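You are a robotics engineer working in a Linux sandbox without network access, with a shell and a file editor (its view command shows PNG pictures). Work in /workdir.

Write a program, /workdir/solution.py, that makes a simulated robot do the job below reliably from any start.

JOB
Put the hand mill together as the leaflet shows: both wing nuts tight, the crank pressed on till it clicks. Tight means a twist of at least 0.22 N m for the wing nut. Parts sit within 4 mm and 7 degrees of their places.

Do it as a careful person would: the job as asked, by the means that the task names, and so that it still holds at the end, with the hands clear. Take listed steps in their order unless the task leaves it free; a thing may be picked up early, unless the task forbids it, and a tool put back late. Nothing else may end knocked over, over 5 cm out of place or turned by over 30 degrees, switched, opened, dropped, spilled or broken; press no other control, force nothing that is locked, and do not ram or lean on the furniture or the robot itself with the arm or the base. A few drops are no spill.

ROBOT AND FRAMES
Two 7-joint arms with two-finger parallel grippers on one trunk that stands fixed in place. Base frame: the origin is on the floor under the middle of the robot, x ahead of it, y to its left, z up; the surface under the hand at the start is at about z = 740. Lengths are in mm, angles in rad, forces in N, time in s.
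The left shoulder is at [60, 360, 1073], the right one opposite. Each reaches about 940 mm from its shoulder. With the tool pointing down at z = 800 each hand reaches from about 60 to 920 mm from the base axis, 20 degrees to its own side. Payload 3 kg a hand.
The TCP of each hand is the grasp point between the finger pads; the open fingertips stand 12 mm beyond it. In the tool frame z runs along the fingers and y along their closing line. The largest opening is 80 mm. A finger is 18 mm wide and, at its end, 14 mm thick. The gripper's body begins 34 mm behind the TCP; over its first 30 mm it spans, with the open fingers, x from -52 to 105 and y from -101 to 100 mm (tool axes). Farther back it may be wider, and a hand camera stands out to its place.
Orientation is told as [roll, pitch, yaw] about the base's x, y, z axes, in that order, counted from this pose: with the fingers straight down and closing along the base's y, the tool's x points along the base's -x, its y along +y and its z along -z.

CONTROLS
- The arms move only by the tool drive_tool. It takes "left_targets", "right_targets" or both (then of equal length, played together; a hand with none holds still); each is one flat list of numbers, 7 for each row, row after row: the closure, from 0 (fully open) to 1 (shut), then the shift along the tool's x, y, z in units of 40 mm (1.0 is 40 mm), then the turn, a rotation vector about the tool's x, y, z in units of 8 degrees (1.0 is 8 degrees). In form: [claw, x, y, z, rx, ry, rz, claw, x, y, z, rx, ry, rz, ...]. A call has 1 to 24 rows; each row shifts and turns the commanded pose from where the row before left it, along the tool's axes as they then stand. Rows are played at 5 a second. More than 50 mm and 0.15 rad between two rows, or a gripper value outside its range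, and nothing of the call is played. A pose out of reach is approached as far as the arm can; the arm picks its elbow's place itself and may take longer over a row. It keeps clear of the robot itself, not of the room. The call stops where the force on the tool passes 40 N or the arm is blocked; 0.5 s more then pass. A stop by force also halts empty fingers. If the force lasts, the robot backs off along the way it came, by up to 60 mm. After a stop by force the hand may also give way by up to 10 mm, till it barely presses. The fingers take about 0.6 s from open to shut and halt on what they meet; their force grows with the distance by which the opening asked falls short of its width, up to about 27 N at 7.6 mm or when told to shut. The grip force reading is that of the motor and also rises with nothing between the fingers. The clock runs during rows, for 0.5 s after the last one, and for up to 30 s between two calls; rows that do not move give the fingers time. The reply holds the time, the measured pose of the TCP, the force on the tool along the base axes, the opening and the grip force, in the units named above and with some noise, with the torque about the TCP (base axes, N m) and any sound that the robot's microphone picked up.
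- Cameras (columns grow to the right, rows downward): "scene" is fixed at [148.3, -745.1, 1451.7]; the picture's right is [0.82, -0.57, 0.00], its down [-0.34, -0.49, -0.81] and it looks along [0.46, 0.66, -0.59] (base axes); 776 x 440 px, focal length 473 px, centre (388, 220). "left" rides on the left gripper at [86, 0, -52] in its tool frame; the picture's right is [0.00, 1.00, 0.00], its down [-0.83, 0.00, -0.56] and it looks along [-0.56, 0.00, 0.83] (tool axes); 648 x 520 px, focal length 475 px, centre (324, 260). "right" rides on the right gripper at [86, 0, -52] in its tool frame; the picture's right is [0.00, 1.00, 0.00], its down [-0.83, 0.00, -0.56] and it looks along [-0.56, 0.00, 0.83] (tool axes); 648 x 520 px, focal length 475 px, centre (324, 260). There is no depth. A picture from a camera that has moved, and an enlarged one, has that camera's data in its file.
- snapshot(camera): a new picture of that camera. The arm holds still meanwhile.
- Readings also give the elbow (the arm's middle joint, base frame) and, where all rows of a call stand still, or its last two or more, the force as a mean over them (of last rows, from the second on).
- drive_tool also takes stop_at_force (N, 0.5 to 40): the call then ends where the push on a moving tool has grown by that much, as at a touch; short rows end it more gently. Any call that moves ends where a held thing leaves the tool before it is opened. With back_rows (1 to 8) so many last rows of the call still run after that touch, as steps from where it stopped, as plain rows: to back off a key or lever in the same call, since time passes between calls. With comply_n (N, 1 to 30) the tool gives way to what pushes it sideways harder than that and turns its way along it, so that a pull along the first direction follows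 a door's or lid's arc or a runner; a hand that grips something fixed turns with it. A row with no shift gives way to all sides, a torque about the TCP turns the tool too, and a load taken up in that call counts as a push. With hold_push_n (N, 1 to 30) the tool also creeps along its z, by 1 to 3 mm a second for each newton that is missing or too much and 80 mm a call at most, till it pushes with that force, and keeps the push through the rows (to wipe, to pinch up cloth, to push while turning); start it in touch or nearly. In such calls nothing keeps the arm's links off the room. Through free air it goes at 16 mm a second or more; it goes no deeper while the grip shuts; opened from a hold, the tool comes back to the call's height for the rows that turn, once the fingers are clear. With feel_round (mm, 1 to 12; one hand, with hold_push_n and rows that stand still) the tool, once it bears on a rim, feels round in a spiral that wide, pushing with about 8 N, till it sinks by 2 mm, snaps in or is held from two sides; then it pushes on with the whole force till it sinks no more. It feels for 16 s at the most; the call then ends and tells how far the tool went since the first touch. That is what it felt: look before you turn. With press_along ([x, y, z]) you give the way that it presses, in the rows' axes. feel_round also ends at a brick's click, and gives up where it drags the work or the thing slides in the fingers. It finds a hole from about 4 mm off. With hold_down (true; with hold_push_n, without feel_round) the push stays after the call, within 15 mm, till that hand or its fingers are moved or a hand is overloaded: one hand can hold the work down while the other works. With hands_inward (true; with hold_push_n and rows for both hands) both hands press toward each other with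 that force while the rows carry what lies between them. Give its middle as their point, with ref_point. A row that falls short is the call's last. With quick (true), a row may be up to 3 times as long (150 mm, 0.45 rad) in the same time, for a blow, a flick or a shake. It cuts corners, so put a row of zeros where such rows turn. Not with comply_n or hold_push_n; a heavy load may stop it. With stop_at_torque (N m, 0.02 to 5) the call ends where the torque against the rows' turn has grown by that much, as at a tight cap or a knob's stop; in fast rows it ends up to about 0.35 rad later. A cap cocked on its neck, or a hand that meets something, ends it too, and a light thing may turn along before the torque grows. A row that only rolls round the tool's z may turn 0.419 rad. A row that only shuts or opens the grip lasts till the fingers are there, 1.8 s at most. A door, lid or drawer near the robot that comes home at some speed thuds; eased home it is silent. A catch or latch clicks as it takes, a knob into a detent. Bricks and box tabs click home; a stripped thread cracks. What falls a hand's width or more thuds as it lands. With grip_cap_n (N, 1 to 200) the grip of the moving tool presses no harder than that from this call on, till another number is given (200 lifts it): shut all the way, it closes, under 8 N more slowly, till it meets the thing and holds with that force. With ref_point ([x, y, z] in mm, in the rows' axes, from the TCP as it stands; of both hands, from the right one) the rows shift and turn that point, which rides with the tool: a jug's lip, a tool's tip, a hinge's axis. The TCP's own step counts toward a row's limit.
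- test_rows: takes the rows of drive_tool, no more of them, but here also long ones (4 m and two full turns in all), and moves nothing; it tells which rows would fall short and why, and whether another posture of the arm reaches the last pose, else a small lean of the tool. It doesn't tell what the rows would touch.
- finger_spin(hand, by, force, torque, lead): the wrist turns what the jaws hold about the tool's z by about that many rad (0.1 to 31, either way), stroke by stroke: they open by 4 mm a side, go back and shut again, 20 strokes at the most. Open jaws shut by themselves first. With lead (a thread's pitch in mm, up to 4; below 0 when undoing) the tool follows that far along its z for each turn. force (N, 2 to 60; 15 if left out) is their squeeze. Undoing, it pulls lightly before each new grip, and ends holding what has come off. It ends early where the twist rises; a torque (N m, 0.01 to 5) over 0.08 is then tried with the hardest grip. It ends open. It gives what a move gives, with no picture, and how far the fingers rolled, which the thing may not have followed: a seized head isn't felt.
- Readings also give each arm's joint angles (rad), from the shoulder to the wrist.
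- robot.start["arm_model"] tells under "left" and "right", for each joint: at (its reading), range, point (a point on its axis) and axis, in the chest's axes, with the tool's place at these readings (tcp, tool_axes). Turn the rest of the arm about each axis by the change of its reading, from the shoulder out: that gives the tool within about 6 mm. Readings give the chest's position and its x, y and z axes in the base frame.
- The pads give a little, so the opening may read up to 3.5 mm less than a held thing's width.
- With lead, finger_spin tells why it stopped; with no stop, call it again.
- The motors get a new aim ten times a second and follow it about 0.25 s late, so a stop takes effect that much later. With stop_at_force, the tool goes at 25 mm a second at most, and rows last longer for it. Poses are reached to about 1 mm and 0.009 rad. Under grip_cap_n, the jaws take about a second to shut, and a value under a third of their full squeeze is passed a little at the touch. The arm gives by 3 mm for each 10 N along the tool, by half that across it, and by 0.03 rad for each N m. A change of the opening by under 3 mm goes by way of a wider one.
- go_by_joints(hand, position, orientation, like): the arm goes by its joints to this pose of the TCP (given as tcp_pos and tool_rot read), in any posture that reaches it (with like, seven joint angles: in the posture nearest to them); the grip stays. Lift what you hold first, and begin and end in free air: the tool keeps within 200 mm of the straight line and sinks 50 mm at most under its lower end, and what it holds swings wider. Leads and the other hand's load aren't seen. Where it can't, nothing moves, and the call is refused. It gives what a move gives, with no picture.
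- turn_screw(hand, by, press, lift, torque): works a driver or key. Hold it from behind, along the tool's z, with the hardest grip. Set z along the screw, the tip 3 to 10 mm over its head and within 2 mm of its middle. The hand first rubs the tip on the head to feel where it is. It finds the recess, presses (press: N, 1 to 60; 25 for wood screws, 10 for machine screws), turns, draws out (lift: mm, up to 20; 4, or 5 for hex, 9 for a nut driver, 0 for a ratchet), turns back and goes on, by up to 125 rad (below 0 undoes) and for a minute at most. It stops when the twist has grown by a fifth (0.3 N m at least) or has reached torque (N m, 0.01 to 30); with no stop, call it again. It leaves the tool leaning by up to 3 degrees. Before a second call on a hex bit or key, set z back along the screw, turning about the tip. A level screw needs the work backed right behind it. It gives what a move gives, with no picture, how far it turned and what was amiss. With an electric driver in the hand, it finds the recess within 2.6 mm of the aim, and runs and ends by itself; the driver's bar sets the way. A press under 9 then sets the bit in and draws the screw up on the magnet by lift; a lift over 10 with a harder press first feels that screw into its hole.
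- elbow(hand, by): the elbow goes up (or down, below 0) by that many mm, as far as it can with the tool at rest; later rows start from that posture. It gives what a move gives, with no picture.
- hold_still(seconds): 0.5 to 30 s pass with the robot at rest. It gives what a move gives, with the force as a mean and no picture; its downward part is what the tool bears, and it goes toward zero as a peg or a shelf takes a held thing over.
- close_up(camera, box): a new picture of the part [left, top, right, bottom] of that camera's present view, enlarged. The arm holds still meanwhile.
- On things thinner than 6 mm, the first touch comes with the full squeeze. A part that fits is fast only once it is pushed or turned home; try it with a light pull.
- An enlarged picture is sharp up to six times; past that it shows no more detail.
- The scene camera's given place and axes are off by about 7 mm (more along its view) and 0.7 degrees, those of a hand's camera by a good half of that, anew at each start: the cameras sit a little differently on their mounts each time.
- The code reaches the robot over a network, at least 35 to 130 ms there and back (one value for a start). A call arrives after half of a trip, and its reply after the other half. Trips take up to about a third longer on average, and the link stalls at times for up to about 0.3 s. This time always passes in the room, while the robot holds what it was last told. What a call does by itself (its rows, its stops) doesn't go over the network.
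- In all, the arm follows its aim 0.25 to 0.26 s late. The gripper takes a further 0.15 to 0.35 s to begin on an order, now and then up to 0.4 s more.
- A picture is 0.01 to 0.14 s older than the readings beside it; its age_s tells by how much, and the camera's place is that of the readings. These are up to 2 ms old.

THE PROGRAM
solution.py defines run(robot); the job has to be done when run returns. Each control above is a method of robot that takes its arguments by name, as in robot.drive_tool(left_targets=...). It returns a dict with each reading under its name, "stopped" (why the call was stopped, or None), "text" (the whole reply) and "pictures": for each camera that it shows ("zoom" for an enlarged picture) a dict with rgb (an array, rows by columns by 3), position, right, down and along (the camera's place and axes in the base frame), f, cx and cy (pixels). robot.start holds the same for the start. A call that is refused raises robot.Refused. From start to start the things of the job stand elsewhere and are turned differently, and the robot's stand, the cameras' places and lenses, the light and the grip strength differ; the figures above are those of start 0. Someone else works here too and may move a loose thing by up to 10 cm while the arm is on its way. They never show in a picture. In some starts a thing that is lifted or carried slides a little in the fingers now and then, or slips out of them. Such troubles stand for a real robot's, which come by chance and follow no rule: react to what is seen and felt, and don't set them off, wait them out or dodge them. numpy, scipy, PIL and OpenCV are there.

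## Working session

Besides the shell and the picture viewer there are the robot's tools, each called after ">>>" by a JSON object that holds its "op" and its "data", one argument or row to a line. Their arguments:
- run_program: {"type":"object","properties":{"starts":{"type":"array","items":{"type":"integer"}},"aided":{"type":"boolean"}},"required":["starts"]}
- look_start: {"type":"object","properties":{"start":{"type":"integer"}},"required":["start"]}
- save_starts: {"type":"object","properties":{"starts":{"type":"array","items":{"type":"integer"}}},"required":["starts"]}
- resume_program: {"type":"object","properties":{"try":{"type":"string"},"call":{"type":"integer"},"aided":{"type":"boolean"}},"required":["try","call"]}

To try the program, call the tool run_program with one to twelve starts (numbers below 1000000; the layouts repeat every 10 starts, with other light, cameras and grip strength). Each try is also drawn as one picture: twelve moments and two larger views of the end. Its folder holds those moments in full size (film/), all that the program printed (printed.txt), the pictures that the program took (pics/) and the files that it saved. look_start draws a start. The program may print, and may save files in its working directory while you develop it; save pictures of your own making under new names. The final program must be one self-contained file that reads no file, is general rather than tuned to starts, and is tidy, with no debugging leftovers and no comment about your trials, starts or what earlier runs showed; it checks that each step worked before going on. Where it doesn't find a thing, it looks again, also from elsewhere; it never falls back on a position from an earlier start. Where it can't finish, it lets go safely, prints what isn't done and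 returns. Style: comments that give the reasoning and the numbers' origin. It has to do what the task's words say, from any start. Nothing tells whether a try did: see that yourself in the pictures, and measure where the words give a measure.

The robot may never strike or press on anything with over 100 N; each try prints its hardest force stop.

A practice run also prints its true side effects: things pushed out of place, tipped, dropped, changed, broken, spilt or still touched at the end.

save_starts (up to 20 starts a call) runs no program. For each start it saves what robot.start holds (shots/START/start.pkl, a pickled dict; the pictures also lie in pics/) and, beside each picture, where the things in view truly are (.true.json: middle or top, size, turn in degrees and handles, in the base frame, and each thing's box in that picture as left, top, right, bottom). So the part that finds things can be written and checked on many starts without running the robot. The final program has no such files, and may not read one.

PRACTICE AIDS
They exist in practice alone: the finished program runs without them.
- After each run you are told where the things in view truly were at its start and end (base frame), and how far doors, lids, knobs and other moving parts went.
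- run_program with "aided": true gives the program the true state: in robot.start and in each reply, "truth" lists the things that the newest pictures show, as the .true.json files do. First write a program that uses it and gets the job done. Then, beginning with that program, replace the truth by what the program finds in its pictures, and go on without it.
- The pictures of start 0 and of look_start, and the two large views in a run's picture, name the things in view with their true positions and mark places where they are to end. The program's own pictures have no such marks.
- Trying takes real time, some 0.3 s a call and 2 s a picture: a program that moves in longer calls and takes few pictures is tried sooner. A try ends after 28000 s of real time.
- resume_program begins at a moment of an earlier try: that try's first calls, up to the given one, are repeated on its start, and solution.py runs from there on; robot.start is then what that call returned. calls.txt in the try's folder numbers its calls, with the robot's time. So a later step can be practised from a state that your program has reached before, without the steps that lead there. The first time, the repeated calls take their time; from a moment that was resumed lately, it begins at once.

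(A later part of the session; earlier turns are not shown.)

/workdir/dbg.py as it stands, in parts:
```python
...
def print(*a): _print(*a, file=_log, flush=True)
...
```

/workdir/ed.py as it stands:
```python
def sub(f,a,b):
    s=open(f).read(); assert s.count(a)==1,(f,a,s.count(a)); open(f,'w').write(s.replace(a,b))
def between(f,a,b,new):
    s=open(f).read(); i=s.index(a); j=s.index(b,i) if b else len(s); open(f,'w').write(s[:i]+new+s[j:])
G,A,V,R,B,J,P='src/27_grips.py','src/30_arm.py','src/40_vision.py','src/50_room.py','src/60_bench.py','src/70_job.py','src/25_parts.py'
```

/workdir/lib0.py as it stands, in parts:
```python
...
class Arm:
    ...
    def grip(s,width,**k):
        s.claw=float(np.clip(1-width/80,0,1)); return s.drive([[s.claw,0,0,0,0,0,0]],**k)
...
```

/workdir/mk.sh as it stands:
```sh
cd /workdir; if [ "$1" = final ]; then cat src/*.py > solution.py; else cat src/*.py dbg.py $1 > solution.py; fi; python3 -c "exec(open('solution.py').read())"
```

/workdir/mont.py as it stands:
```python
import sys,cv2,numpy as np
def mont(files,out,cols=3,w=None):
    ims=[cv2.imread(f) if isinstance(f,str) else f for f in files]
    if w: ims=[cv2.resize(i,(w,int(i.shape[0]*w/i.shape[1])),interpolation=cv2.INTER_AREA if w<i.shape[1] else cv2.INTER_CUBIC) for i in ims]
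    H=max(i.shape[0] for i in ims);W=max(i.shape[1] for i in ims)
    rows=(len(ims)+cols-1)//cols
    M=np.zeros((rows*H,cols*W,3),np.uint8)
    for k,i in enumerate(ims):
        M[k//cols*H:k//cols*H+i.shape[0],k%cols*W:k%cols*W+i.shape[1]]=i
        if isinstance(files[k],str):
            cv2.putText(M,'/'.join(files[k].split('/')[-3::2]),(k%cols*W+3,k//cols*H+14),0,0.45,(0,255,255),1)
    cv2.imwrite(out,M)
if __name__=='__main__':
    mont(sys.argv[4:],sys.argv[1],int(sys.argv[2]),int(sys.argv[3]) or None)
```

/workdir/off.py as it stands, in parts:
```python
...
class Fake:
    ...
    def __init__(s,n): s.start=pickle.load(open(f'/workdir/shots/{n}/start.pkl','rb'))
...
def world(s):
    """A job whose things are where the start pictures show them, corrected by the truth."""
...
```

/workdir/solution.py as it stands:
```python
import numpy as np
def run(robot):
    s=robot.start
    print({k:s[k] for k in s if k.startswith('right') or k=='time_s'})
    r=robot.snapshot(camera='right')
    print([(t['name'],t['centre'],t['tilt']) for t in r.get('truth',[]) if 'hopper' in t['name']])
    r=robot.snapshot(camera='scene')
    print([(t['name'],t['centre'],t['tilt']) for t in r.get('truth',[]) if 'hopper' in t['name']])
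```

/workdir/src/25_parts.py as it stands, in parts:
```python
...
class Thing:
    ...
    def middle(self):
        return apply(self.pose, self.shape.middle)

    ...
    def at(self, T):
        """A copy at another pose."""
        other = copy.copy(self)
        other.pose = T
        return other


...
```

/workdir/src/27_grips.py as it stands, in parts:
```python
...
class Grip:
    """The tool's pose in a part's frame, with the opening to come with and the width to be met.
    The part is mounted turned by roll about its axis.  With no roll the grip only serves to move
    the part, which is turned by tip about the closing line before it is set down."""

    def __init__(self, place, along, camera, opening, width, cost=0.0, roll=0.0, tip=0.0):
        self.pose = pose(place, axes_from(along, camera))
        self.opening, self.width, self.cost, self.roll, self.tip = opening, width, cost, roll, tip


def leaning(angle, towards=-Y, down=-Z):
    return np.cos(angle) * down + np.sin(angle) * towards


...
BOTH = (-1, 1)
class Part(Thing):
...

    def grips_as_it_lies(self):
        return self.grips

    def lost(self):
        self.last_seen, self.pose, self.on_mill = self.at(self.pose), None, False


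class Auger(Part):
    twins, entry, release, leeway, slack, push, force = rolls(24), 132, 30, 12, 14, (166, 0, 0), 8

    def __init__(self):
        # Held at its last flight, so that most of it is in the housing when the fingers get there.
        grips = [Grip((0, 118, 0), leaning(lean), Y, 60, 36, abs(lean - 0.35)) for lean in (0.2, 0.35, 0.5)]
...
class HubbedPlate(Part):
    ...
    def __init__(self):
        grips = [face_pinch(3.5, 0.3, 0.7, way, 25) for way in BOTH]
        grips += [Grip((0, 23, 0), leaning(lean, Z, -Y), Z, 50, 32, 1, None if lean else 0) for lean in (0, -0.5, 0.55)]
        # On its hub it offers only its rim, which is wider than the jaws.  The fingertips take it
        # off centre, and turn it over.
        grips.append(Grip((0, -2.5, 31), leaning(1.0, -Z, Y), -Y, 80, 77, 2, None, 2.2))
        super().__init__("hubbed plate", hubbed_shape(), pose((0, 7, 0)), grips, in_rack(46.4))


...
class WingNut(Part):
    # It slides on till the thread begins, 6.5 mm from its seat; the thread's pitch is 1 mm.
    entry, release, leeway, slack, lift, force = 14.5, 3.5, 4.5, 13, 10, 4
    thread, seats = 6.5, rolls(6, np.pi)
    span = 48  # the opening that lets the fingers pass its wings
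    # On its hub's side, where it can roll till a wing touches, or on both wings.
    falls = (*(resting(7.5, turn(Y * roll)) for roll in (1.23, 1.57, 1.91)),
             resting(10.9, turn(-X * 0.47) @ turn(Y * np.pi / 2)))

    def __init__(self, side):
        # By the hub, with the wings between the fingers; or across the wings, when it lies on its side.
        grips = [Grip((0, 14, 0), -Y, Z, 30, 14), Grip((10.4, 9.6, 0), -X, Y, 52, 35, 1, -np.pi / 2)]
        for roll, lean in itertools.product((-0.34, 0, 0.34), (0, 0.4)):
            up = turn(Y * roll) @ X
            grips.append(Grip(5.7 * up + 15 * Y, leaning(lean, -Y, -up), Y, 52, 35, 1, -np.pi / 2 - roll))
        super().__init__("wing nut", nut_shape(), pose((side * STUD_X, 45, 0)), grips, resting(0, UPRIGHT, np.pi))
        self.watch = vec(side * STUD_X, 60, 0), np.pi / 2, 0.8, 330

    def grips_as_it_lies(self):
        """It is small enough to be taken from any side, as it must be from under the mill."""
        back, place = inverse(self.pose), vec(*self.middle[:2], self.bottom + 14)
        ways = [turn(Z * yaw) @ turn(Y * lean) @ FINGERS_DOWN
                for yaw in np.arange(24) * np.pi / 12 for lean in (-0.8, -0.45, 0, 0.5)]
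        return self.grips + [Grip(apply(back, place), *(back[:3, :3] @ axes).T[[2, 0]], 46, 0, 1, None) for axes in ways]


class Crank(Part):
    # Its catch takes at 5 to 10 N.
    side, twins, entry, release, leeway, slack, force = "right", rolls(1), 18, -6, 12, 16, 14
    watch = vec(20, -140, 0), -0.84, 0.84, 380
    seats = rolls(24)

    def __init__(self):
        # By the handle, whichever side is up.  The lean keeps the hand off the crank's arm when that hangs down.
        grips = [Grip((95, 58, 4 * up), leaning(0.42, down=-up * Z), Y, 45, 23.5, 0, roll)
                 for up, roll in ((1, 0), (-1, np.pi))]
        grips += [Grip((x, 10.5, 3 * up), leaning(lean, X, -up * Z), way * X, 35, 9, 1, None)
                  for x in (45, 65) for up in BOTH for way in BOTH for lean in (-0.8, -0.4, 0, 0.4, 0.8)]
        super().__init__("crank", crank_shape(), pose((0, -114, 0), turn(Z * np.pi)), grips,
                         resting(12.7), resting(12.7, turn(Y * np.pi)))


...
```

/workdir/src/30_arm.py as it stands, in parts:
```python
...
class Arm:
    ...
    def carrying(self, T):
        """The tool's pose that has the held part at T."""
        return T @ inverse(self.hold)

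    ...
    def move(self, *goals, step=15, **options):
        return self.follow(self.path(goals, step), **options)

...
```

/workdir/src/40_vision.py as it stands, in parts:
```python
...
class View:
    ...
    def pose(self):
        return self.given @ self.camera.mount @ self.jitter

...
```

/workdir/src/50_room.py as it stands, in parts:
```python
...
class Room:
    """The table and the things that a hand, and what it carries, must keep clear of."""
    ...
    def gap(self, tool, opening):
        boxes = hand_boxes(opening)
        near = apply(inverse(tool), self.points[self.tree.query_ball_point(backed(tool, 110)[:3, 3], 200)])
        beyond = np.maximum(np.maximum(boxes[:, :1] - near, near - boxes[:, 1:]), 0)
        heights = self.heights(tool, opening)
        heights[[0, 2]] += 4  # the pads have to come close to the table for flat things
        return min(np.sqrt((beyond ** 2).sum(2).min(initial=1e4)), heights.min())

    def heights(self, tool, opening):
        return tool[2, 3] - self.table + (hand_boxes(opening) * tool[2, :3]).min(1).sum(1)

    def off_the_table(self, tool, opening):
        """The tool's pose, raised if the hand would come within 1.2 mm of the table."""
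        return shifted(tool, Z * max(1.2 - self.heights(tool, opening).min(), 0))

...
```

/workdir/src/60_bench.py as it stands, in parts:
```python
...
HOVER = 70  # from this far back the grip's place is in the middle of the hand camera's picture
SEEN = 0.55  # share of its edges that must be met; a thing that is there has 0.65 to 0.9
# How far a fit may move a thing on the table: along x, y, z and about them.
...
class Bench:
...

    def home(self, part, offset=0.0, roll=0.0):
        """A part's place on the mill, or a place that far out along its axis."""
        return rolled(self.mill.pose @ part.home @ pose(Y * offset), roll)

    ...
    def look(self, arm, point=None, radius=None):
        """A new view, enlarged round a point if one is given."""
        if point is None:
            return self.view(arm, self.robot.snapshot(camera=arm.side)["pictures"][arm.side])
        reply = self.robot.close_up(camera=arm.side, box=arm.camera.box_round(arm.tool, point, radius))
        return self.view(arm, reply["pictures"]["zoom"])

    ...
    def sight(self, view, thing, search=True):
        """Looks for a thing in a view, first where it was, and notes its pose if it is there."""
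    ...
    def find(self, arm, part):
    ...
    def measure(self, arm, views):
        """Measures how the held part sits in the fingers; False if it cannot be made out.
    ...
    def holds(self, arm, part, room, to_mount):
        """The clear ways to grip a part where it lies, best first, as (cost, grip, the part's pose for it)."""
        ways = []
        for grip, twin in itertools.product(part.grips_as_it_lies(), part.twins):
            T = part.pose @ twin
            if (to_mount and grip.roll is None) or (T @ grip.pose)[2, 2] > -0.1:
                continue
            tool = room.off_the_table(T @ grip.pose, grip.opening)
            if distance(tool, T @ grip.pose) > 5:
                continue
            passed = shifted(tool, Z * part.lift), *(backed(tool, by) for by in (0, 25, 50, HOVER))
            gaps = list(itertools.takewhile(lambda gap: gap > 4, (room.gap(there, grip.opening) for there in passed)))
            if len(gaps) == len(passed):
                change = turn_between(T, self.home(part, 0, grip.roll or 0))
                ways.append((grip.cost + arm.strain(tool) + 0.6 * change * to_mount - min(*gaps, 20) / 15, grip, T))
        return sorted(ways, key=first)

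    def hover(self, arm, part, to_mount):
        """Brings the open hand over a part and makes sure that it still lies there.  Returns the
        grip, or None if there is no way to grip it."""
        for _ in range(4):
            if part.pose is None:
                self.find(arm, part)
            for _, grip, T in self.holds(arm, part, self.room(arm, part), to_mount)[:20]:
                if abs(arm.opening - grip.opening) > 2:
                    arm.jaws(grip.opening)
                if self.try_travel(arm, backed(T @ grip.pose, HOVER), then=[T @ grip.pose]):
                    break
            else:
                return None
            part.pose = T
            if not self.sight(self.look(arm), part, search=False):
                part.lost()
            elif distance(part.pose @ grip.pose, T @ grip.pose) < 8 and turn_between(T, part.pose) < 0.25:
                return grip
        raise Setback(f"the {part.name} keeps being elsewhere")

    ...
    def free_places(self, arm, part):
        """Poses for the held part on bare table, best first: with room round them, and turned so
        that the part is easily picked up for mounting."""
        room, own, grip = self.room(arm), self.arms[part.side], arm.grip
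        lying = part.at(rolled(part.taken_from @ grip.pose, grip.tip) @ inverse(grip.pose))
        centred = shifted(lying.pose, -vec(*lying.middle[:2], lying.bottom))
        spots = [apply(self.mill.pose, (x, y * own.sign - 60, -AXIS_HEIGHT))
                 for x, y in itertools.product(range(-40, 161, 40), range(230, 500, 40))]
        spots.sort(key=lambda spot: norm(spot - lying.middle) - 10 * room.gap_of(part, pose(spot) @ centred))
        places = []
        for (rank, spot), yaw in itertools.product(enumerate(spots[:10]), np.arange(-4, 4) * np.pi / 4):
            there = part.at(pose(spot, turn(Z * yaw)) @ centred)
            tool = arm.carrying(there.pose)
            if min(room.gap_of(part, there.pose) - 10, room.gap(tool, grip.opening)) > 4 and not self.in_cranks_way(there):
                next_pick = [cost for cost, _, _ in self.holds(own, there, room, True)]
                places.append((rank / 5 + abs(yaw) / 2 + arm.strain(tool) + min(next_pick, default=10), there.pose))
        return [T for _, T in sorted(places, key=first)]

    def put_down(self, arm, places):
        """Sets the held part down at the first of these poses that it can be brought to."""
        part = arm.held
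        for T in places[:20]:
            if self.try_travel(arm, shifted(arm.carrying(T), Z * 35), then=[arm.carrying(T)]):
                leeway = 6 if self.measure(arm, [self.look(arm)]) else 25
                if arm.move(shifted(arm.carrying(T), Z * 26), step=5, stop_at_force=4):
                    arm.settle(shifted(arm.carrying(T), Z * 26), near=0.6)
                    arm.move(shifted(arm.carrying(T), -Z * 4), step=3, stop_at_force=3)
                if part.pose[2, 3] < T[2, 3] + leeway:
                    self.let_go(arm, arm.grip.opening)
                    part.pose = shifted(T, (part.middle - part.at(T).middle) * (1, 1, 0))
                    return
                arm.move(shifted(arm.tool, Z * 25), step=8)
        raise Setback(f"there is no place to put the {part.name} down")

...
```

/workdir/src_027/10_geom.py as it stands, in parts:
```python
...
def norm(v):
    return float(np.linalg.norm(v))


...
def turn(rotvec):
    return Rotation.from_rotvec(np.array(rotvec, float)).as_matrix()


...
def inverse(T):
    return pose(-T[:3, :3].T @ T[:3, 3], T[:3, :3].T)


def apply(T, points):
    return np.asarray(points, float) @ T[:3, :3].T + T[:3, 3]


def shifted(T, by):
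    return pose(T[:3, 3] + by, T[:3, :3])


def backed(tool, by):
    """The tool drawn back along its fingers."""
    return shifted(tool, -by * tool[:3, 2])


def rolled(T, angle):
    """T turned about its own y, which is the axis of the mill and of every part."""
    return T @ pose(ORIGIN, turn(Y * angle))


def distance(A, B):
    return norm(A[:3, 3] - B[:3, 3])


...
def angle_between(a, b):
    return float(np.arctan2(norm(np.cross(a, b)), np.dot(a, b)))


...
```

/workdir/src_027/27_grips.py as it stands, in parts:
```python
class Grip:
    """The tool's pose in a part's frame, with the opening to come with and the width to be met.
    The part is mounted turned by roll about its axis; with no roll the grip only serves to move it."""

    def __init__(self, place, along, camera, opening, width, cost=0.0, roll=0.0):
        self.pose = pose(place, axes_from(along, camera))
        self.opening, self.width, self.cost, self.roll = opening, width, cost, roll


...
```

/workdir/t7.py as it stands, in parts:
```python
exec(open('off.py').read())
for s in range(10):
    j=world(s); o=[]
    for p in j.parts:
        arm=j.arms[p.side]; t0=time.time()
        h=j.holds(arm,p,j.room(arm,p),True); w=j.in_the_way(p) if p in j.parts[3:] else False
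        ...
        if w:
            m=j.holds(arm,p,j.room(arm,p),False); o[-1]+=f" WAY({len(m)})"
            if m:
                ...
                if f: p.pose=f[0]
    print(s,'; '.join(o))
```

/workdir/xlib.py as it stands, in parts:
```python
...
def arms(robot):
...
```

```bash
cd /workdir && cat > e1.py <<'E'
from ed import *
between(G,'''    def grips_as_it_lies(self):
        """It is small''','''class Crank''','''    def grips_as_it_lies(self):
        """It is small enough to be taken from any side, as it must be from under the mill."""
        grips = list(self.grips)
        for yaw, lean in itertools.product(np.arange(24) * np.pi / 12, (-0.8, -0.45, 0, 0.3, 0.55)):
            axes = turn(Z * yaw) @ turn(Y * lean) @ FINGERS_DOWN
            tool = inverse(self.pose) @ pose((*self.middle[:2], self.bottom + 14), axes)
            width = 2 * np.abs(apply(inverse(tool), self.shape.skin)[:, 1]).max()
            grips.append(Grip(tool[:3, 3], tool[:3, 2], tool[:3, 0], width + 13, width, 1 + width / 35, None))
        return grips


''')
sub(G,'''        super().__init__("wing nut",''','''        # Right under a stud, the hand gets no nearer than to the outer wing.
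        grips += [Grip((0, 21, 18), leaning(lean, -Z, -Y), way * Z, 20, 3.3, 3, None)
                  for lean in (0.3, 0.55) for way in BOTH]
        super().__init__("wing nut",''')
between(G,'''        # On its hub it offers''','''        super().__init__("hubbed''','')
sub(G,'''    The part is mounted turned by roll about its axis.  With no roll the grip only serves to move
    the part, which is turned by tip about the closing line before it is set down."""''','''    The part is mounted turned by roll about its axis; with no roll the grip only serves to move it."""''')
sub(G,''', roll=0.0, tip=0.0):''',''', roll=0.0):''')
sub(G,'''self.cost, self.roll, self.tip = opening, width, cost, roll, tip''','''self.cost, self.roll = opening, width, cost, roll''')
sub(B,'''        lying = part.at(rolled(part.taken_from @ grip.pose, grip.tip) @ inverse(grip.pose))
''','''        lying = part.at(part.taken_from)
''')
sub(B,'''        part = arm.held
        for T in places[:20]:''','''        part, leeway = arm.held, 6
        for T in places[:20]:''')
sub(B,'''                leeway = 6 if self.measure(arm, [self.look(arm)]) else 25
''','''                self.measure(arm, [self.look(arm)])
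''')
sub(B,'''                arm.move(shifted(arm.tool, Z * 25), step=8)
''','''                # Something may lie there.  An early touch at a second place too means that the part hangs low.
                arm.move(shifted(arm.tool, Z * 25), step=8)
                leeway = 40
''')
sub(B,'''            if part.pose is None:
                self.find(arm, part)
            for _, grip, T in''','''            sure = False
            if part.pose is None:
                self.find(arm, part)
                # Found again where it was missed, it is merely hard to make out from over the grip.
                sure = part.last_seen is not None and norm(part.middle - part.last_seen.middle) < 4
            for _, grip, T in''')
sub(B,'''            if not self.sight(self.look(arm), part, search=False):''','''            if not (sure or self.sight(self.look(arm), part, search=False)):''')
E
python3 e1.py && cat > t11.py <<'E'
exec(open('off.py').read())
def case(s,k,xy,yaw,r=0,mounted=True):
    j=world(s); p=j.parts[k]; rest,per=(*p.rests,*p.falls)[r]
    for q in j.parts[:k*mounted]: q.pose=j.home(q,0,np.pi/2*isinstance(q,Crank)); q.on_mill=q.done=True
    p.pose=pose(apply(j.mill.pose,(*xy,-140)),turn(Z*yaw))@shifted(rest,-apply(rest,p.shape.middle)*(1,1,0))
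    out=[]
    for a in j.arms.values():
        room=j.room(a,p); h=j.holds(a,p,room,False)
        out.append((len(h),*[(round(c,1),round(g.opening),round(np.degrees(angle_between((T@g.pose)[:3,2],-Z))),round(room.gap(room.off_the_table(T@g.pose,g.opening),g.opening),1)) for c,g,T in h[:2]]))
    print(s,k,xy,round(yaw,1),r,*out,flush=True)
if __name__=='__main__':
  for yaw in (0,0.7,1.57,2.3):
    case(9,4,(-4,49),yaw,mounted=False); case(2,4,(-60,48),yaw); case(2,5,(60,48),yaw); case(9,4,(-17,23),yaw,2)
E
python3 t11.py
```

```text
9 4 (-4, 49) 0 0 (0,) (0,)
2 4 (-60, 48) 0 0 (0,) (0,)
2 5 (60, 48) 0 0 (1, (np.float64(2.8), 20, 32, np.float64(7.9))) (1, (np.float64(6.8), 20, 32, np.float64(7.9)))
9 4 (-17, 23) 0 2 (0,) (0,)
9 4 (-4, 49) 0.7 0 (0,) (0,)
2 4 (-60, 48) 0.7 0 (1, (np.float64(2.8), 20, 32, np.float64(7.9))) (1, (np.float64(2.8), 20, 32, np.float64(7.9)))
2 5 (60, 48) 0.7 0 (0,) (0,)
9 4 (-17, 23) 0.7 2 (0,) (0,)
9 4 (-4, 49) 1.6 0 (0,) (0,)
2 4 (-60, 48) 1.6 0 (1, (np.float64(2.8), 20, 32, np.float64(7.9))) (1, (np.float64(2.8), 20, 32, np.float64(7.9)))
2 5 (60, 48) 1.6 0 (1, (np.float64(7.3), 20, 32, np.float64(7.9))) (1, (np.float64(8.0), 20, 32, np.float64(7.9)))
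9 4 (-17, 23) 1.6 2 (0,) (0,)
9 4 (-4, 49) 2.3 0 (0,) (0,)
2 4 (-60, 48) 2.3 0 (0,) (0,)
2 5 (60, 48) 2.3 0 (1, (np.float64(4.2), 20, 32, np.float64(7.9))) (1, (np.float64(9.7), 20, 32, np.float64(7.9)))
9 4 (-17, 23) 2.3 2 (0,) (0,)
```

```bash
cd /workdir && cat > t12.py <<'E'
exec(open('off.py').read())
def best(s,k,xy,mounted,opening):
    j=world(s); p=j.parts[k]
    for q in j.parts[:k*mounted]: q.pose=j.home(q,0,np.pi/2*isinstance(q,Crank)); q.on_mill=q.done=True
    room=Room([j.mill,*j.parts[:k*mounted]],740); res=[]
    for yaw,lean,side in itertools.product(np.arange(24)*np.pi/12,(-0.87,-.7,-0.45,0,0.3,0.45,0.55,0.6),(0,0.2,-0.2,0.35,-0.35)):
        tool=pose(apply(j.mill.pose,(*xy,-126)),turn(Z*yaw)@turn(Y*lean)@turn(X*side)@FINGERS_DOWN)
        t=room.off_the_table(tool,opening)
        if distance(t,tool)>8: continue
        r2=copy.copy(room); r2.table=-1e9
        g0=r2.gap(t,opening)
        if g0<0.1: continue
        g=[g0,r2.gap(shifted(t,Z*10),opening),*(r2.gap(backed(t,b),opening) for b in (25,50,70))]
        res.append((round(min(g),1),round(np.degrees(yaw)),lean,side,round(distance(t,tool),1),np.round(g).astype(int).tolist()))
    res.sort(reverse=True); print(xy,mounted,opening,*[tuple(map(lambda v: v if isinstance(v,list) else float(v),r)) for r in res[:5]],sep='\n   ',flush=True)
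best(9,4,(-4,49),False,30); best(9,4,(-4,49),False,48); best(2,4,(-60,48),True,30); best(2,4,(-60,48),True,48);best(2,4,(-17,23),True,40)
E
python3 t12.py; grep -n -A22 "def holds" src_027/60_bench.py | cut -c1-160; grep -h "pick wing" runs/027_start39/log.txt
```

```text
(-4, 49)
   False
   30
(-4, 49)
   False
   48
(-60, 48)
   True
   30
   (0.0, 330.0, -0.45, 0.0, 2.1, [0, 0, 0, 0, 0])
(-60, 48)
   True
   48
   (0.0, 330.0, -0.45, 0.0, 2.1, [0, 0, 0, 0, 0])
(-17, 23)
   True
   40
206:    def holds(self, arm, part, room, to_mount):
207-        """The clear ways to grip a part where it lies, best first, as (grip, the part's pose for it)."""
208-        ways = []
209-        for grip, twin in itertools.product(part.grips, part.twins):
210-            T = rolled(part.pose, twin)
211-            lean, yaw = swing_and_twist((T @ grip.pose)[:3, :3], arm.easy_yaw)
212-            if (to_mount and grip.roll is None) or norm(lean) > 1.2:
213-                continue
214-            tool = room.off_the_table(T @ grip.pose, grip.opening)
215-            gap = min(room.gap(backed(tool, by), grip.opening) for by in (0, 25, 50, HOVER))
216-            if gap > 4 and distance(tool, T @ grip.pose) < 3.5:
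217-                change = turn_between(T, self.home(part, 0, grip.roll or 0))
218-                awkward = norm(lean) / 2 + change / 2 * to_mount + 3 * max(abs(yaw - arm.easy_yaw) - 2.4, 0)
219-                ways.append((grip.cost + awkward - min(gap, 20) / 15, grip, T))
220-        return [way[1:] for way in sorted(ways, key=first)]
221-
222-    def hover(self, arm, part, to_mount):
223-        """Brings the open hand over a part and makes sure that it still lies there.  Returns the
224-        grip, or None if there is no way to grip it."""
225-        for _ in range(4):
226-            if part.pose is None:
227-                self.find(arm, part)
228-            for grip, T in self.holds(arm, part, self.room(arm, part), to_mount)[:12]:
[  89 #78] pick wing nut True 13.2 41
[ 326 #288] pick wing nut True 14.2 0
[ 420 #385] pick wing nut False 80.2 
[ 421 #387] pick wing nut False 80.2 
[ 426 #389] pick wing nut False 79.9 
[ 426 #389] pick wing nut False 80.2 
[ 429 #391] pick wing nut False 80.2 
[ 431 #393] pick wing nut False 79.9 
[ 434 #397] pick wing nut False 80.2 
[ 435 #399] pick wing nut False 80.2 
[ 438 #401] pick wing nut False 79.9 
[ 438 #401] pick wing nut False 80.2 
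[ 440 #403] pick wing nut False 80.2 
[ 443 #405] pick wing nut False 79.9 
[ 446 #409] pick wing nut False 80.2 
[ 447 #411] pick wing nut False 80.2 
[ 449 #413] pick wing nut False 79.9 
```

```bash
cd /workdir && sed -i 's/(-0.87,-.7,-0.45,0,0.3,0.45,0.55,0.6)/(0.87,.8,.7,0.45,0,-0.3,-0.45,-0.55,-0.6)/' t12.py && python3 t12.py && sed -i 's/(-0.8, -0.45, 0, 0.3, 0.55)/(-0.55, -0.3, 0, 0.45, 0.8)/' src/27_grips.py && python3 t11.py
```

```text
(-4, 49)
   False
   30
   (21.7, 105.0, 0.87, 0.2, 5.8, [22, 22, 25, 28, 38])
   (20.4, 90.0, 0.87, 0.0, 2.2, [20, 20, 33, 33, 41])
   (19.2, 120.0, 0.87, 0.2, 5.8, [21, 19, 25, 35, 42])
   (16.9, 75.0, 0.87, 0.0, 2.2, [17, 17, 32, 37, 39])
   (16.7, 90.0, 0.87, 0.2, 5.8, [17, 17, 23, 23, 28])
(-4, 49)
   False
   48
   (21.6, 105.0, 0.87, 0.2, 7.0, [22, 22, 25, 28, 38])
   (20.4, 90.0, 0.87, 0.0, 2.2, [20, 20, 33, 33, 41])
   (19.4, 120.0, 0.87, 0.2, 7.0, [20, 19, 26, 35, 41])
   (16.9, 75.0, 0.87, 0.0, 2.2, [17, 17, 32, 37, 39])
   (16.8, 90.0, 0.87, 0.2, 7.0, [17, 17, 23, 23, 28])
(-60, 48)
   True
   30
   (4.8, 300.0, -0.6, 0.0, 5.3, [13, 5, 6, 6, 8])
   (4.8, 285.0, -0.6, 0.0, 5.3, [12, 6, 5, 5, 8])
   (4.4, 270.0, -0.6, 0.0, 5.3, [12, 6, 4, 4, 8])
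   (4.0, 330.0, -0.55, 0.0, 2.4, [11, 4, 4, 4, 5])
   (3.8, 315.0, -0.6, 0.0, 5.3, [13, 4, 7, 7, 9])
(-60, 48)
   True
   48
   (4.8, 300.0, -0.6, 0.0, 5.3, [13, 5, 6, 6, 8])
   (4.8, 285.0, -0.6, 0.0, 5.3, [12, 6, 5, 5, 8])
   (4.4, 270.0, -0.6, 0.0, 5.3, [12, 6, 4, 4, 8])
   (4.0, 330.0, -0.55, 0.0, 2.4, [11, 4, 4, 4, 5])
   (3.8, 315.0, -0.6, 0.0, 5.3, [13, 4, 7, 7, 9])
(-17, 23)
   True
   40
9 4 (-4, 49) 0 0 (10, (np.float64(1.5), 28, 46, np.float64(5.2)), (np.float64(1.5), 28, 46, np.float64(5.2))) (10, (np.float64(3.6), 28, 46, np.float64(5.2)), (np.float64(3.6), 28, 46, np.float64(5.2)))
2 4 (-60, 48) 0 0 (0,) (0,)
2 5 (60, 48) 0 0 (1, (np.float64(2.8), 20, 32, np.float64(7.9))) (1, (np.float64(6.8), 20, 32, np.float64(7.9)))
9 4 (-17, 23) 0 2 (0,) (0,)
9 4 (-4, 49) 0.7 0 (10, (np.float64(2.0), 44, 46, np.float64(5.2)), (np.float64(2.0), 44, 46, np.float64(5.2))) (10, (np.float64(3.6), 28, 46, np.float64(5.2)), (np.float64(3.6), 28, 46, np.float64(5.2)))
2 4 (-60, 48) 0.7 0 (1, (np.float64(2.8), 20, 32, np.float64(7.9))) (1, (np.float64(2.8), 20, 32, np.float64(7.9)))
2 5 (60, 48) 0.7 0 (0,) (0,)
9 4 (-17, 23) 0.7 2 (0,) (0,)
9 4 (-4, 49) 1.6 0 (10, (np.float64(1.9), 42, 46, np.float64(5.2)), (np.float64(1.9), 42, 46, np.float64(5.2))) (10, (np.float64(4.1), 45, 46, np.float64(5.2)), (np.float64(4.1), 45, 46, np.float64(5.2)))
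2 4 (-60, 48) 1.6 0 (1, (np.float64(2.8), 20, 32, np.float64(7.9))) (1, (np.float64(2.8), 20, 32, np.float64(7.9)))
2 5 (60, 48) 1.6 0 (1, (np.float64(7.3), 20, 32, np.float64(7.9))) (1, (np.float64(8.0), 20, 32, np.float64(7.9)))
9 4 (-17, 23) 1.6 2 (0,) (0,)
9 4 (-4, 49) 2.3 0 (10, (np.float64(1.5), 28, 46, np.float64(5.2)), (np.float64(1.5), 28, 46, np.float64(5.2))) (10, (np.float64(4.2), 47, 46, np.float64(5.2)), (np.float64(4.2), 47, 46, np.float64(5.2)))
2 4 (-60, 48) 2.3 0 (0,) (0,)
2 5 (60, 48) 2.3 0 (1, (np.float64(4.2), 20, 32, np.float64(7.9))) (1, (np.float64(9.7), 20, 32, np.float64(7.9)))
9 4 (-17, 23) 2.3 2 (0,) (0,)
```

```bash
cd /workdir && cat > e1.py <<'E'
from ed import *
between(G,'''        grips = list(self.grips)
        for yaw''','''class Crank''','''        grips = list(self.grips)
        for yaw, lean in itertools.product(np.arange(24) * np.pi / 12, (-0.57, -0.3, 0, 0.45, 0.8)):
            axes = turn(Z * yaw) @ turn(Y * lean) @ FINGERS_DOWN
            width = np.ptp(apply(self.pose, self.shape.skin) @ axes[:, 1])
            # With the camera low the hand reaches farthest under things, and the fingers' ends will do.
            place = vec(*self.middle[:2], self.bottom + 15) + turn(Z * yaw) @ X * -width / 4 * (lean < -0.5)
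            tool = inverse(self.pose) @ pose(place, axes)
            grips.append(Grip(tool[:3, 3], tool[:3, 2], tool[:3, 0], width + 13, width, 1 + width / 35, None))
        return grips


''')
sub(G,'''14.5, 3.5, 4.5, 13, 10, 4''','''14.5, 3.5, 4.5, 13, 5, 4''')
sub(B,'lambda gap: gap > 4,','lambda gap: gap > 3,')
E
python3 e1.py; sed -i 's/np.float64//' t11.py; sed -i 's/(round(c,1),/(float(round(c,1)),/; s/round(room.gap(room.off_the_table(T@g.pose,g.opening),g.opening),1))/float(round(room.gap(room.off_the_table(T@g.pose,g.opening),g.opening),1)))/' t11.py; python3 t11.py; python3 t9.py 7 8 9 10
```

```text
9 4 (-4, 49) 0 0 (13, (1.5, 28, 46, 5.2), (1.5, 28, 46, 5.2)) (13, (2.0, 36, 46, 5.2), (2.0, 36, 46, 5.2))
2 4 (-60, 48) 0 0 (0,) (0,)
2 5 (60, 48) 0 0 (1, (2.8, 20, 32, 7.9)) (1, (6.8, 20, 32, 7.9))
9 4 (-17, 23) 0 2 (0,) (0,)
9 4 (-4, 49) 0.7 0 (12, (2.0, 44, 46, 5.2), (2.0, 44, 46, 5.2)) (12, (1.8, 28, 46, 5.2), (1.8, 28, 46, 5.2))
2 4 (-60, 48) 0.7 0 (1, (2.8, 20, 32, 7.9)) (1, (2.8, 20, 32, 7.9))
2 5 (60, 48) 0.7 0 (0,) (0,)
9 4 (-17, 23) 0.7 2 (0,) (0,)
9 4 (-4, 49) 1.6 0 (12, (1.9, 42, 46, 5.2), (1.9, 42, 46, 5.2)) (12, (2.2, 40, 46, 5.2), (2.2, 40, 46, 5.2))
2 4 (-60, 48) 1.6 0 (1, (2.8, 20, 32, 7.9)) (1, (2.8, 20, 32, 7.9))
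2 5 (60, 48) 1.6 0 (1, (7.3, 20, 32, 7.9)) (1, (8.0, 20, 32, 7.9))
9 4 (-17, 23) 1.6 2 (0,) (0,)
9 4 (-4, 49) 2.3 0 (12, (1.5, 27, 46, 5.2), (1.5, 27, 46, 5.2)) (12, (2.4, 49, 46, 5.2), (2.4, 49, 46, 5.2))
2 4 (-60, 48) 2.3 0 (0,) (0,)
2 5 (60, 48) 2.3 0 (1, (4.2, 20, 32, 7.9)) (1, (9.7, 20, 32, 7.9))
9 4 (-17, 23) 2.3 2 (0,) (0,)
wing nut 0 direct 3 move 14 neighbour 0 none 3 [(1, 56), (7, 29), (-29, 33)] 20s
wing nut 1 direct 7 move 8 neighbour 0 none 5 [(-15, 58), (-2, 52), (-53, 60), (-67, 38), (-29, 52)] 12s
wing nut 1 direct 5 move 8 neighbour 0 none 7 [(14, 39), (74, 70), (55, 50), (36, 75), (106, -1), (51, 39), (51, 66)] 13s
wing nut 4 direct 4 move 12 neighbour 0 none 4 [(2, 65), (60, 61), (39, 41), (3, 33)] 12s
```

```bash
cd /workdir && sed -i 's/(-0.57, -0.3, 0, 0.45, 0.8)/(-0.56, -0.3, 0, 0.45, 0.8)/' src/27_grips.py; python3 t11.py | grep -v "^9 4 (-4"; python3 t9.py 7 8 9 10
```

```text
2 4 (-60, 48) 0 0 (0,) (0,)
2 5 (60, 48) 0 0 (1, (2.8, 20, 32, 7.9)) (1, (6.8, 20, 32, 7.9))
9 4 (-17, 23) 0 2 (0,) (0,)
2 4 (-60, 48) 0.7 0 (1, (2.8, 20, 32, 7.9)) (1, (2.8, 20, 32, 7.9))
2 5 (60, 48) 0.7 0 (0,) (0,)
9 4 (-17, 23) 0.7 2 (0,) (0,)
2 4 (-60, 48) 1.6 0 (1, (2.8, 20, 32, 7.9)) (1, (2.8, 20, 32, 7.9))
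2 5 (60, 48) 1.6 0 (1, (7.3, 20, 32, 7.9)) (1, (8.0, 20, 32, 7.9))
9 4 (-17, 23) 1.6 2 (0,) (0,)
2 4 (-60, 48) 2.3 0 (0,) (0,)
2 5 (60, 48) 2.3 0 (1, (4.2, 20, 32, 7.9)) (1, (9.7, 20, 32, 7.9))
9 4 (-17, 23) 2.3 2 (0,) (0,)
wing nut 0 direct 3 move 14 neighbour 0 none 3 [(1, 56), (7, 29), (-29, 33)] 18s
wing nut 1 direct 7 move 8 neighbour 0 none 5 [(-15, 58), (-2, 52), (-53, 60), (-67, 38), (-29, 52)] 12s
wing nut 1 direct 5 move 8 neighbour 0 none 7 [(14, 39), (74, 70), (55, 50), (36, 75), (106, -1), (51, 39), (51, 66)] 13s
wing nut 4 direct 4 move 12 neighbour 0 none 4 [(2, 65), (60, 61), (39, 41), (3, 33)] 10s
```

```bash
cd /workdir && cat > t13.py <<'E'
exec(open('off.py').read())
j=world(2); k=4; p=j.parts[k]; rest,per=p.rests[0]
for q in j.parts[:k]: q.pose=j.home(q); q.on_mill=q.done=True
p.pose=pose(apply(j.mill.pose,(-60,48,-140)))@rest
a=j.arms['left']; room=j.room(a,p); res=[]
for g in p.grips_as_it_lies()[len(p.grips):][::5]:
    T=p.pose@g.pose; t=room.off_the_table(T,g.opening)
    gs=[room.gap(x,g.opening) for x in (shifted(t,Z*5),*(backed(t,b) for b in (0,25,50,70)))]
    print(T[:3,2].round(2).tolist(),T[:3,3]-p.middle,round(distance(t,T),1),np.array(gs),room.heights(t,g.opening).round()[[0,4,6,7,8,10]])
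E
python3 t13.py
```

```text
[0.53, 0.0, -0.85] [-8.9  0.   4.5] 1.4 [ 7.3  2.3 10.2 10.2 12.9] [ 1. 32. 51.  2.  4. 81.]
[0.51, 0.14, -0.85] [-8.5 -2.3  4.5] 1.4 [3.8 0.4 5.  5.  6.8] [ 1. 32. 51.  2.  4. 81.]
[0.46, 0.27, -0.85] [-7.  -4.   4.5] 1.4 [0. 0. 0. 0. 0.] [ 1. 32. 51.  2.  4. 81.]
[0.38, 0.38, -0.85] [-4.8 -4.8  4.5] 1.4 [0. 0. 0. 0. 0.] [ 1. 32. 51.  2.  4. 81.]
[0.27, 0.46, -0.85] [-2.6 -4.5  4.5] 1.4 [0. 0. 0. 0. 0.] [ 1. 32. 51.  2.  4. 81.]
[0.14, 0.51, -0.85] [-1.  -3.6  4.5] 1.4 [0. 0. 0. 0. 0.] [ 1. 32. 51.  2.  4. 81.]
[0.0, 0.53, -0.85] [ 0.  -3.7  4.5] 1.4 [0. 0. 0. 0. 0.] [ 1. 32. 51.  2.  4. 81.]
[-0.14, 0.51, -0.85] [ 0.9 -3.4  4.5] 1.4 [0. 0. 0. 0. 0.] [ 1. 32. 51.  2.  4. 81.]
[-0.27, 0.46, -0.85] [ 1.9 -3.2  4.5] 1.4 [0. 0. 0. 0. 0.] [ 1. 32. 51.  2.  4. 81.]
[-0.38, 0.38, -0.85] [ 4.  -4.   4.5] 1.4 [0. 0. 0. 0. 0.] [ 1. 32. 51.  2.  4. 81.]
[-0.46, 0.27, -0.85] [ 6.3 -3.6  4.5] 1.4 [0. 0. 0. 0. 0.] [ 1. 32. 51.  2.  4. 81.]
[-0.51, 0.14, -0.85] [ 8.1 -2.2  4.5] 1.4 [0. 0. 0. 0. 0.] [ 1. 32. 51.  2.  4. 81.]
[-0.53, 0.0, -0.85] [8.9 0.  4.5] 1.4 [0. 0. 0. 0. 0.] [ 1. 32. 51.  2.  4. 81.]
[-0.51, -0.14, -0.85] [8.5 2.3 4.5] 1.4 [0. 0. 0. 0. 0.] [ 1. 32. 51.  2.  4. 81.]
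[-0.46, -0.27, -0.85] [7.  4.  4.5] 1.4 [0. 0. 0. 0. 0.] [ 1. 32. 51.  2.  4. 81.]
[-0.38, -0.38, -0.85] [4.8 4.8 4.5] 1.4 [0. 0. 0. 0. 0.] [ 1. 32. 51.  2.  4. 81.]
[-0.27, -0.46, -0.85] [2.6 4.5 4.5] 1.4 [0. 0. 0. 0. 0.] [ 1. 32. 51.  2.  4. 81.]
[-0.14, -0.51, -0.85] [1.  3.6 4.5] 1.4 [1.7 0.  5.1 5.1 6.5] [ 1. 32. 51.  2.  4. 81.]
[-0.0, -0.53, -0.85] [0.  3.7 4.5] 1.4 [0.  0.  4.9 4.9 6.8] [ 1. 32. 51.  2.  4. 81.]
[0.14, -0.51, -0.85] [-0.9  3.4  4.5] 1.4 [3.8 0.3 5.1 5.1 6.2] [ 1. 32. 51.  2.  4. 81.]
[0.27, -0.46, -0.85] [-1.9  3.2  4.5] 1.4 [7.3 2.3 6.  6.  6.8] [ 1. 32. 51.  2.  4. 81.]
[0.38, -0.38, -0.85] [-4.   4.   4.5] 1.4 [7.3 2.3 8.6 8.6 9.9] [ 1. 32. 51.  2.  4. 81.]
[0.46, -0.27, -0.85] [-6.3  3.6  4.5] 1.4 [ 7.3  2.3 11.  11.  13.3] [ 1. 32. 51.  2.  4. 81.]
[0.51, -0.14, -0.85] [-8.1  2.2  4.5] 1.4 [ 7.3  2.3 10.7 10.7 13.5] [ 1. 32. 51.  2.  4. 81.]
```

```bash
cd /workdir && sed -i 's/(-0.56, -0.3, 0, 0.45, 0.8)/(-0.55, -0.3, 0, 0.45, 0.8)/' src/27_grips.py; python3 t11.py | grep -v "^9 4 (-4"; python3 t9.py 7 8 9 10
```

```text
2 4 (-60, 48) 0 0 (10, (1.5, 28, 32, 3.3), (1.5, 28, 32, 3.3)) (10, (1.5, 28, 32, 3.3), (1.5, 28, 32, 3.3))
2 5 (60, 48) 0 0 (15, (1.5, 28, 32, 3.3), (1.5, 28, 32, 3.3)) (15, (5.1, 28, 32, 3.3), (5.1, 28, 32, 3.3))
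9 4 (-17, 23) 0 2 (0,) (0,)
2 4 (-60, 48) 0.7 0 (11, (1.5, 27, 32, 3.3), (1.5, 27, 32, 3.3)) (11, (1.5, 27, 32, 3.3), (1.5, 27, 32, 3.3))
2 5 (60, 48) 0.7 0 (14, (1.8, 38, 32, 3.3), (1.8, 38, 32, 3.3)) (14, (5.5, 38, 32, 3.3), (5.5, 38, 32, 3.3))
9 4 (-17, 23) 0.7 2 (0,) (0,)
2 4 (-60, 48) 1.6 0 (12, (1.5, 28, 32, 3.3), (1.5, 28, 32, 3.3)) (12, (1.5, 28, 32, 3.3), (1.5, 28, 32, 3.3))
2 5 (60, 48) 1.6 0 (15, (1.9, 42, 32, 3.3), (1.9, 42, 32, 3.3)) (15, (5.9, 48, 32, 3.3), (5.9, 48, 32, 3.3))
9 4 (-17, 23) 1.6 2 (0,) (0,)
2 4 (-60, 48) 2.3 0 (10, (1.8, 39, 32, 3.3), (1.8, 39, 32, 3.3)) (10, (1.8, 39, 32, 3.3), (1.8, 39, 32, 3.3))
2 5 (60, 48) 2.3 0 (15, (1.5, 27, 32, 3.3), (1.5, 27, 32, 3.3)) (15, (5.5, 37, 32, 3.3), (5.5, 37, 32, 3.3))
9 4 (-17, 23) 2.3 2 (0,) (0,)
wing nut 0 direct 3 move 15 neighbour 0 none 2 [(7, 29), (-29, 33)] 17s
wing nut 1 direct 7 move 13 neighbour 0 none 0 [] 8s
wing nut 1 direct 5 move 12 neighbour 0 none 3 [(14, 39), (106, -1), (51, 39)] 11s
wing nut 4 direct 4 move 14 neighbour 0 none 2 [(39, 41), (3, 33)] 10s
```

```bash
cd /workdir && python3 t7.py 2>&1 | cut -c1-260; sh mk.sh
```

```text
0 auger:3/g1; eared:6/g0*t0; hubbe:6/g0*t0; bridg:6/g0; wing :2/g0; wing :2/g0; crank:1/g1; hoppe:48/g0
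1 auger:3/g1; eared:6/g0*t0; hubbe:8/g0*t0; bridg:5/g0; wing :1/g0; wing :0/g- WAY(10) ->0  0.1s; crank:0/g- WAY(9) ->76 [ 610. -500.] 0.2s; hoppe:48/g0
2 auger:3/g1; eared:8/g0*t0; hubbe:7/g0*t0; bridg:4/g1; wing :0/g- WAY(130) ->73 [730. 220.] 1.3s; wing :1/g0; crank:1/g1; hoppe:48/g0
3 auger:3/g1; eared:6/g0*t0; hubbe:7/g0*t0; bridg:4/g0; wing :0/g- WAY(36) ->61 [690. 300.] 1.1s; wing :0/g-; crank:1/g1; hoppe:32/g0
4 auger:3/g1; eared:8/g0*t0; hubbe:8/g0*t0; bridg:6/g0; wing :2/g0; wing :2/g0; crank:1/g1; hoppe:34/g0 WAY(92) ->80 [ 610. -620.] 1.9s
5 auger:3/g1; eared:8/g0*t0; hubbe:8/g0*t0; bridg:6/g0; wing :0/g-; wing :2/g0; crank:1/g1; hoppe:40/g0
6 auger:3/g1; eared:8/g0*t0; hubbe:8/g0*t0; bridg:4/g0; wing :2/g0; wing :2/g0; crank:1/g1; hoppe:23/g0
7 auger:3/g1; eared:8/g0*t0; hubbe:8/g0*t0; bridg:6/g0; wing :2/g0; wing :0/g- WAY(44) ->59 [730. 300.] 1.1s; crank:1/g1; hoppe:34/g0
8 auger:3/g1; eared:8/g0*t0; hubbe:7/g0*t0; bridg:6/g0; wing :2/g0; wing :2/g0; crank:1/g1; hoppe:48/g0
9 auger:3/g1; eared:8/g0*t0; hubbe:8/g0*t0; bridg:6/g0; wing :0/g- WAY(14) ->39 [690. 360.] 0.7s; wing :1/g0; crank:1/g1; hoppe:33/g0
```

```bash
cd /workdir && cat > e1.py <<'E'
from ed import *
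between(G,'''        grips = list(self.grips)
        for yaw''','''class Crank''','''        grips = list(self.grips)
        for yaw, lean in itertools.product(np.arange(24) * np.pi / 12, (-0.55, -0.3, 0, 0.45, 0.8)):
            axes = turn(Z * yaw) @ turn(Y * lean) @ FINGERS_DOWN
            width = np.ptp(apply(self.pose, self.shape.skin) @ axes[:, 1])
            # As a last resort the camera goes down to the table and the fingers' very ends take it.
            last = lean < -0.5
            place = vec(*self.middle[:2], self.bottom + 15) - last * width / 4 * turn(Z * yaw) @ X
            tool = inverse(self.pose) @ pose(place, axes)
            grips.append(Grip(tool[:3, 3], tool[:3, 2], tool[:3, 0], width + 13, width, 1 + width / 35 + last, None))
        return grips


''')
sub(B,'lambda gap: gap > 3,','lambda gap: gap > CLEAR,')
sub(B,'room.gap(tool, grip.opening)) > 4 and','room.gap(tool, grip.opening)) > CLEAR and')
sub(B,'''SEEN = 0.55''','''CLEAR = 3  # the least gap round a hand that grips; seeing and moving each err by about 1 mm
SEEN = 0.55''')
E
python3 e1.py; python3 t7.py 2>&1 | cut -c1-260 | grep WAY; sh mk.sh
```

```text
1 auger:3/g1; eared:6/g0*t0; hubbe:8/g0*t0; bridg:5/g0; wing :1/g0; wing :0/g- WAY(10) ->0  0.1s; crank:0/g- WAY(9) ->76 [ 610. -500.] 0.2s; hoppe:48/g0
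2 auger:3/g1; eared:8/g0*t0; hubbe:7/g0*t0; bridg:4/g1; wing :0/g- WAY(130) ->73 [730. 220.] 1.4s; wing :1/g0; crank:1/g1; hoppe:48/g0
3 auger:3/g1; eared:6/g0*t0; hubbe:7/g0*t0; bridg:4/g0; wing :0/g- WAY(36) ->63 [690. 300.] 1.2s; wing :0/g-; crank:1/g1; hoppe:32/g0
4 auger:3/g1; eared:8/g0*t0; hubbe:8/g0*t0; bridg:6/g0; wing :2/g0; wing :2/g0; crank:1/g1; hoppe:34/g0 WAY(92) ->80 [ 610. -620.] 2.0s
7 auger:3/g1; eared:8/g0*t0; hubbe:8/g0*t0; bridg:6/g0; wing :2/g0; wing :0/g- WAY(44) ->61 [730. 300.] 1.2s; crank:1/g1; hoppe:34/g0
9 auger:3/g1; eared:8/g0*t0; hubbe:8/g0*t0; bridg:6/g0; wing :0/g- WAY(14) ->40 [690. 360.] 0.8s; wing :1/g0; crank:1/g1; hoppe:33/g0
```

```bash
cd /workdir && cat > t14.py <<'E'
exec(open('off.py').read())
j=world(1); p=j.parts[5]; arm=j.arms['left']; print(apply(inverse(j.mill.pose),p.middle))
room=j.room(arm,p)
for c,g,T in j.holds(arm,p,room,False):
    t=room.off_the_table(T@g.pose,g.opening)
    p0=p.pose
    p.pose=p.taken_from=T; arm.held,arm.grip,arm.hold=p,g,inverse(t)@T
    print(round(c,2),t[:3,2].round(2).tolist(),t[:3,0].round(2).tolist(),round(g.opening),round(room.gap(t,g.opening),2),p.bottom,len(j.free_places(arm,p))); arm.held=None; p.pose=p0
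E
python3 t14.py
```

```text
[ -44.   70. -129.]
2.93 [0.0, -0.52, -0.85] [0.0, 0.85, -0.52] 43 3.26 740.5 0
2.93 [-0.0, -0.52, -0.85] [0.0, 0.85, -0.52] 43 3.26 740.5 0
2.95 [0.45, -0.26, -0.85] [-0.74, 0.43, -0.52] 44 3.26 740.5 0
2.95 [0.45, -0.26, -0.85] [-0.74, 0.43, -0.52] 44 3.26 740.5 0
3.03 [0.14, -0.5, -0.85] [-0.22, 0.82, -0.52] 47 3.26 740.5 0
3.03 [0.14, -0.5, -0.85] [-0.22, 0.82, -0.52] 47 3.26 740.5 0
3.04 [0.37, -0.37, -0.85] [-0.6, 0.6, -0.52] 48 3.26 740.5 0
3.04 [0.37, -0.37, -0.85] [-0.6, 0.6, -0.52] 48 3.26 740.5 0
3.07 [0.26, -0.45, -0.85] [-0.43, 0.74, -0.52] 49 3.26 740.5 0
3.07 [0.26, -0.45, -0.85] [-0.43, 0.74, -0.52] 49 3.26 740.5 0
```

```bash
cd /workdir && grep -h "pick wing" runs/027_start31/log.txt runs/027_start37/log.txt runs/027_start33/log.txt runs/027_start32/log.txt; cat > e1.py <<'E'
from ed import *
sub(B,'''            tool = arm.carrying(there.pose)
''','''            tool = room.off_the_table(arm.carrying(there.pose), grip.opening)
''')
E
python3 e1.py; python3 t14.py | head -3; sh mk.sh
```

```text
[  90 #80] pick wing nut True 35.1 7
[ 361 #323] pick wing nut True 14.1 0
[ 648 #502] pick wing nut True 14.0 0
[  94 #79] pick wing nut True 35.5 7
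[ 322 #285] pick wing nut True 14.0 0
[ 689 #516] pick wing nut True 14.0 0
[  94 #75] pick wing nut True 35.5 19
[ 313 #265] pick wing nut True 13.9 0
[ 655 #473] pick wing nut True 13.4 0
[  95 #82] pick wing nut True 35.2 19
[ 341 #305] pick wing nut True 14.2 0
[ 663 #508] pick wing nut True 14.1 0
[ -44.   70. -129.]
2.93 [0.0, -0.52, -0.85] [0.0, 0.85, -0.52] 43 3.26 740.5 31
2.93 [-0.0, -0.52, -0.85] [0.0, 0.85, -0.52] 43 3.26 740.5 30
```

```bash
cd /workdir && cat > e1.py <<'E'
from ed import *
between(G,'''        grips = list(self.grips)
        for yaw''','''class Crank''','''        grips = list(self.grips)
        for yaw, lean in itertools.product(np.arange(24) * np.pi / 12, (-0.55, -0.5, 0, 0.45, 0.8)):
            axes = turn(Z * yaw) @ turn(Y * lean) @ FINGERS_DOWN
            width = np.ptp(apply(self.pose, self.shape.skin) @ axes[:, 1])
            # As a last resort the camera goes down to the table and the fingers' very ends take it.
            last = lean < -0.5
            place = vec(*self.middle[:2], self.bottom + 15) - last * width / 4 * turn(Z * yaw) @ X
            _, closing, along, place = (tool := inverse(self.pose) @ pose(place, axes))[:3].T
            askew = 3 * (1 - np.abs(closing).max())  # then it turns as the fingers shut
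            grips.append(Grip(place, along, tool[:3, 0], width + 13, width, 1 + askew + last, None))
        return grips


''')
sub(G,'''            _, closing, along, place = (tool := inverse(self.pose) @ pose(place, axes))[:3].T
''','''            camera, closing, along, place = (inverse(self.pose) @ pose(place, axes))[:3].T
''')
sub(G,'Grip(place, along, tool[:3, 0], width','Grip(place, along, camera, width')
E
python3 e1.py; python3 t14.py | head -8; sh mk.sh
```

```text
[ -44.   70. -129.]
0.96 [0.24, -0.42, -0.88] [-0.44, 0.76, -0.48] 49 4.42 740.5 35
0.97 [0.24, -0.42, -0.88] [-0.44, 0.76, -0.48] 49 4.24 740.5 35
1.09 [0.12, -0.46, -0.88] [-0.23, 0.85, -0.48] 47 3.2 740.5 39
1.21 [-0.0, -0.48, -0.88] [0.0, 0.88, -0.48] 43 5.2 740.5 35
1.21 [0.0, -0.48, -0.88] [0.0, 0.88, -0.48] 43 5.2 740.5 35
2.06 [0.26, -0.45, -0.85] [-0.43, 0.74, -0.52] 49 3.26 740.5 34
2.06 [0.26, -0.45, -0.85] [-0.43, 0.74, -0.52] 49 3.26 740.5 34
```

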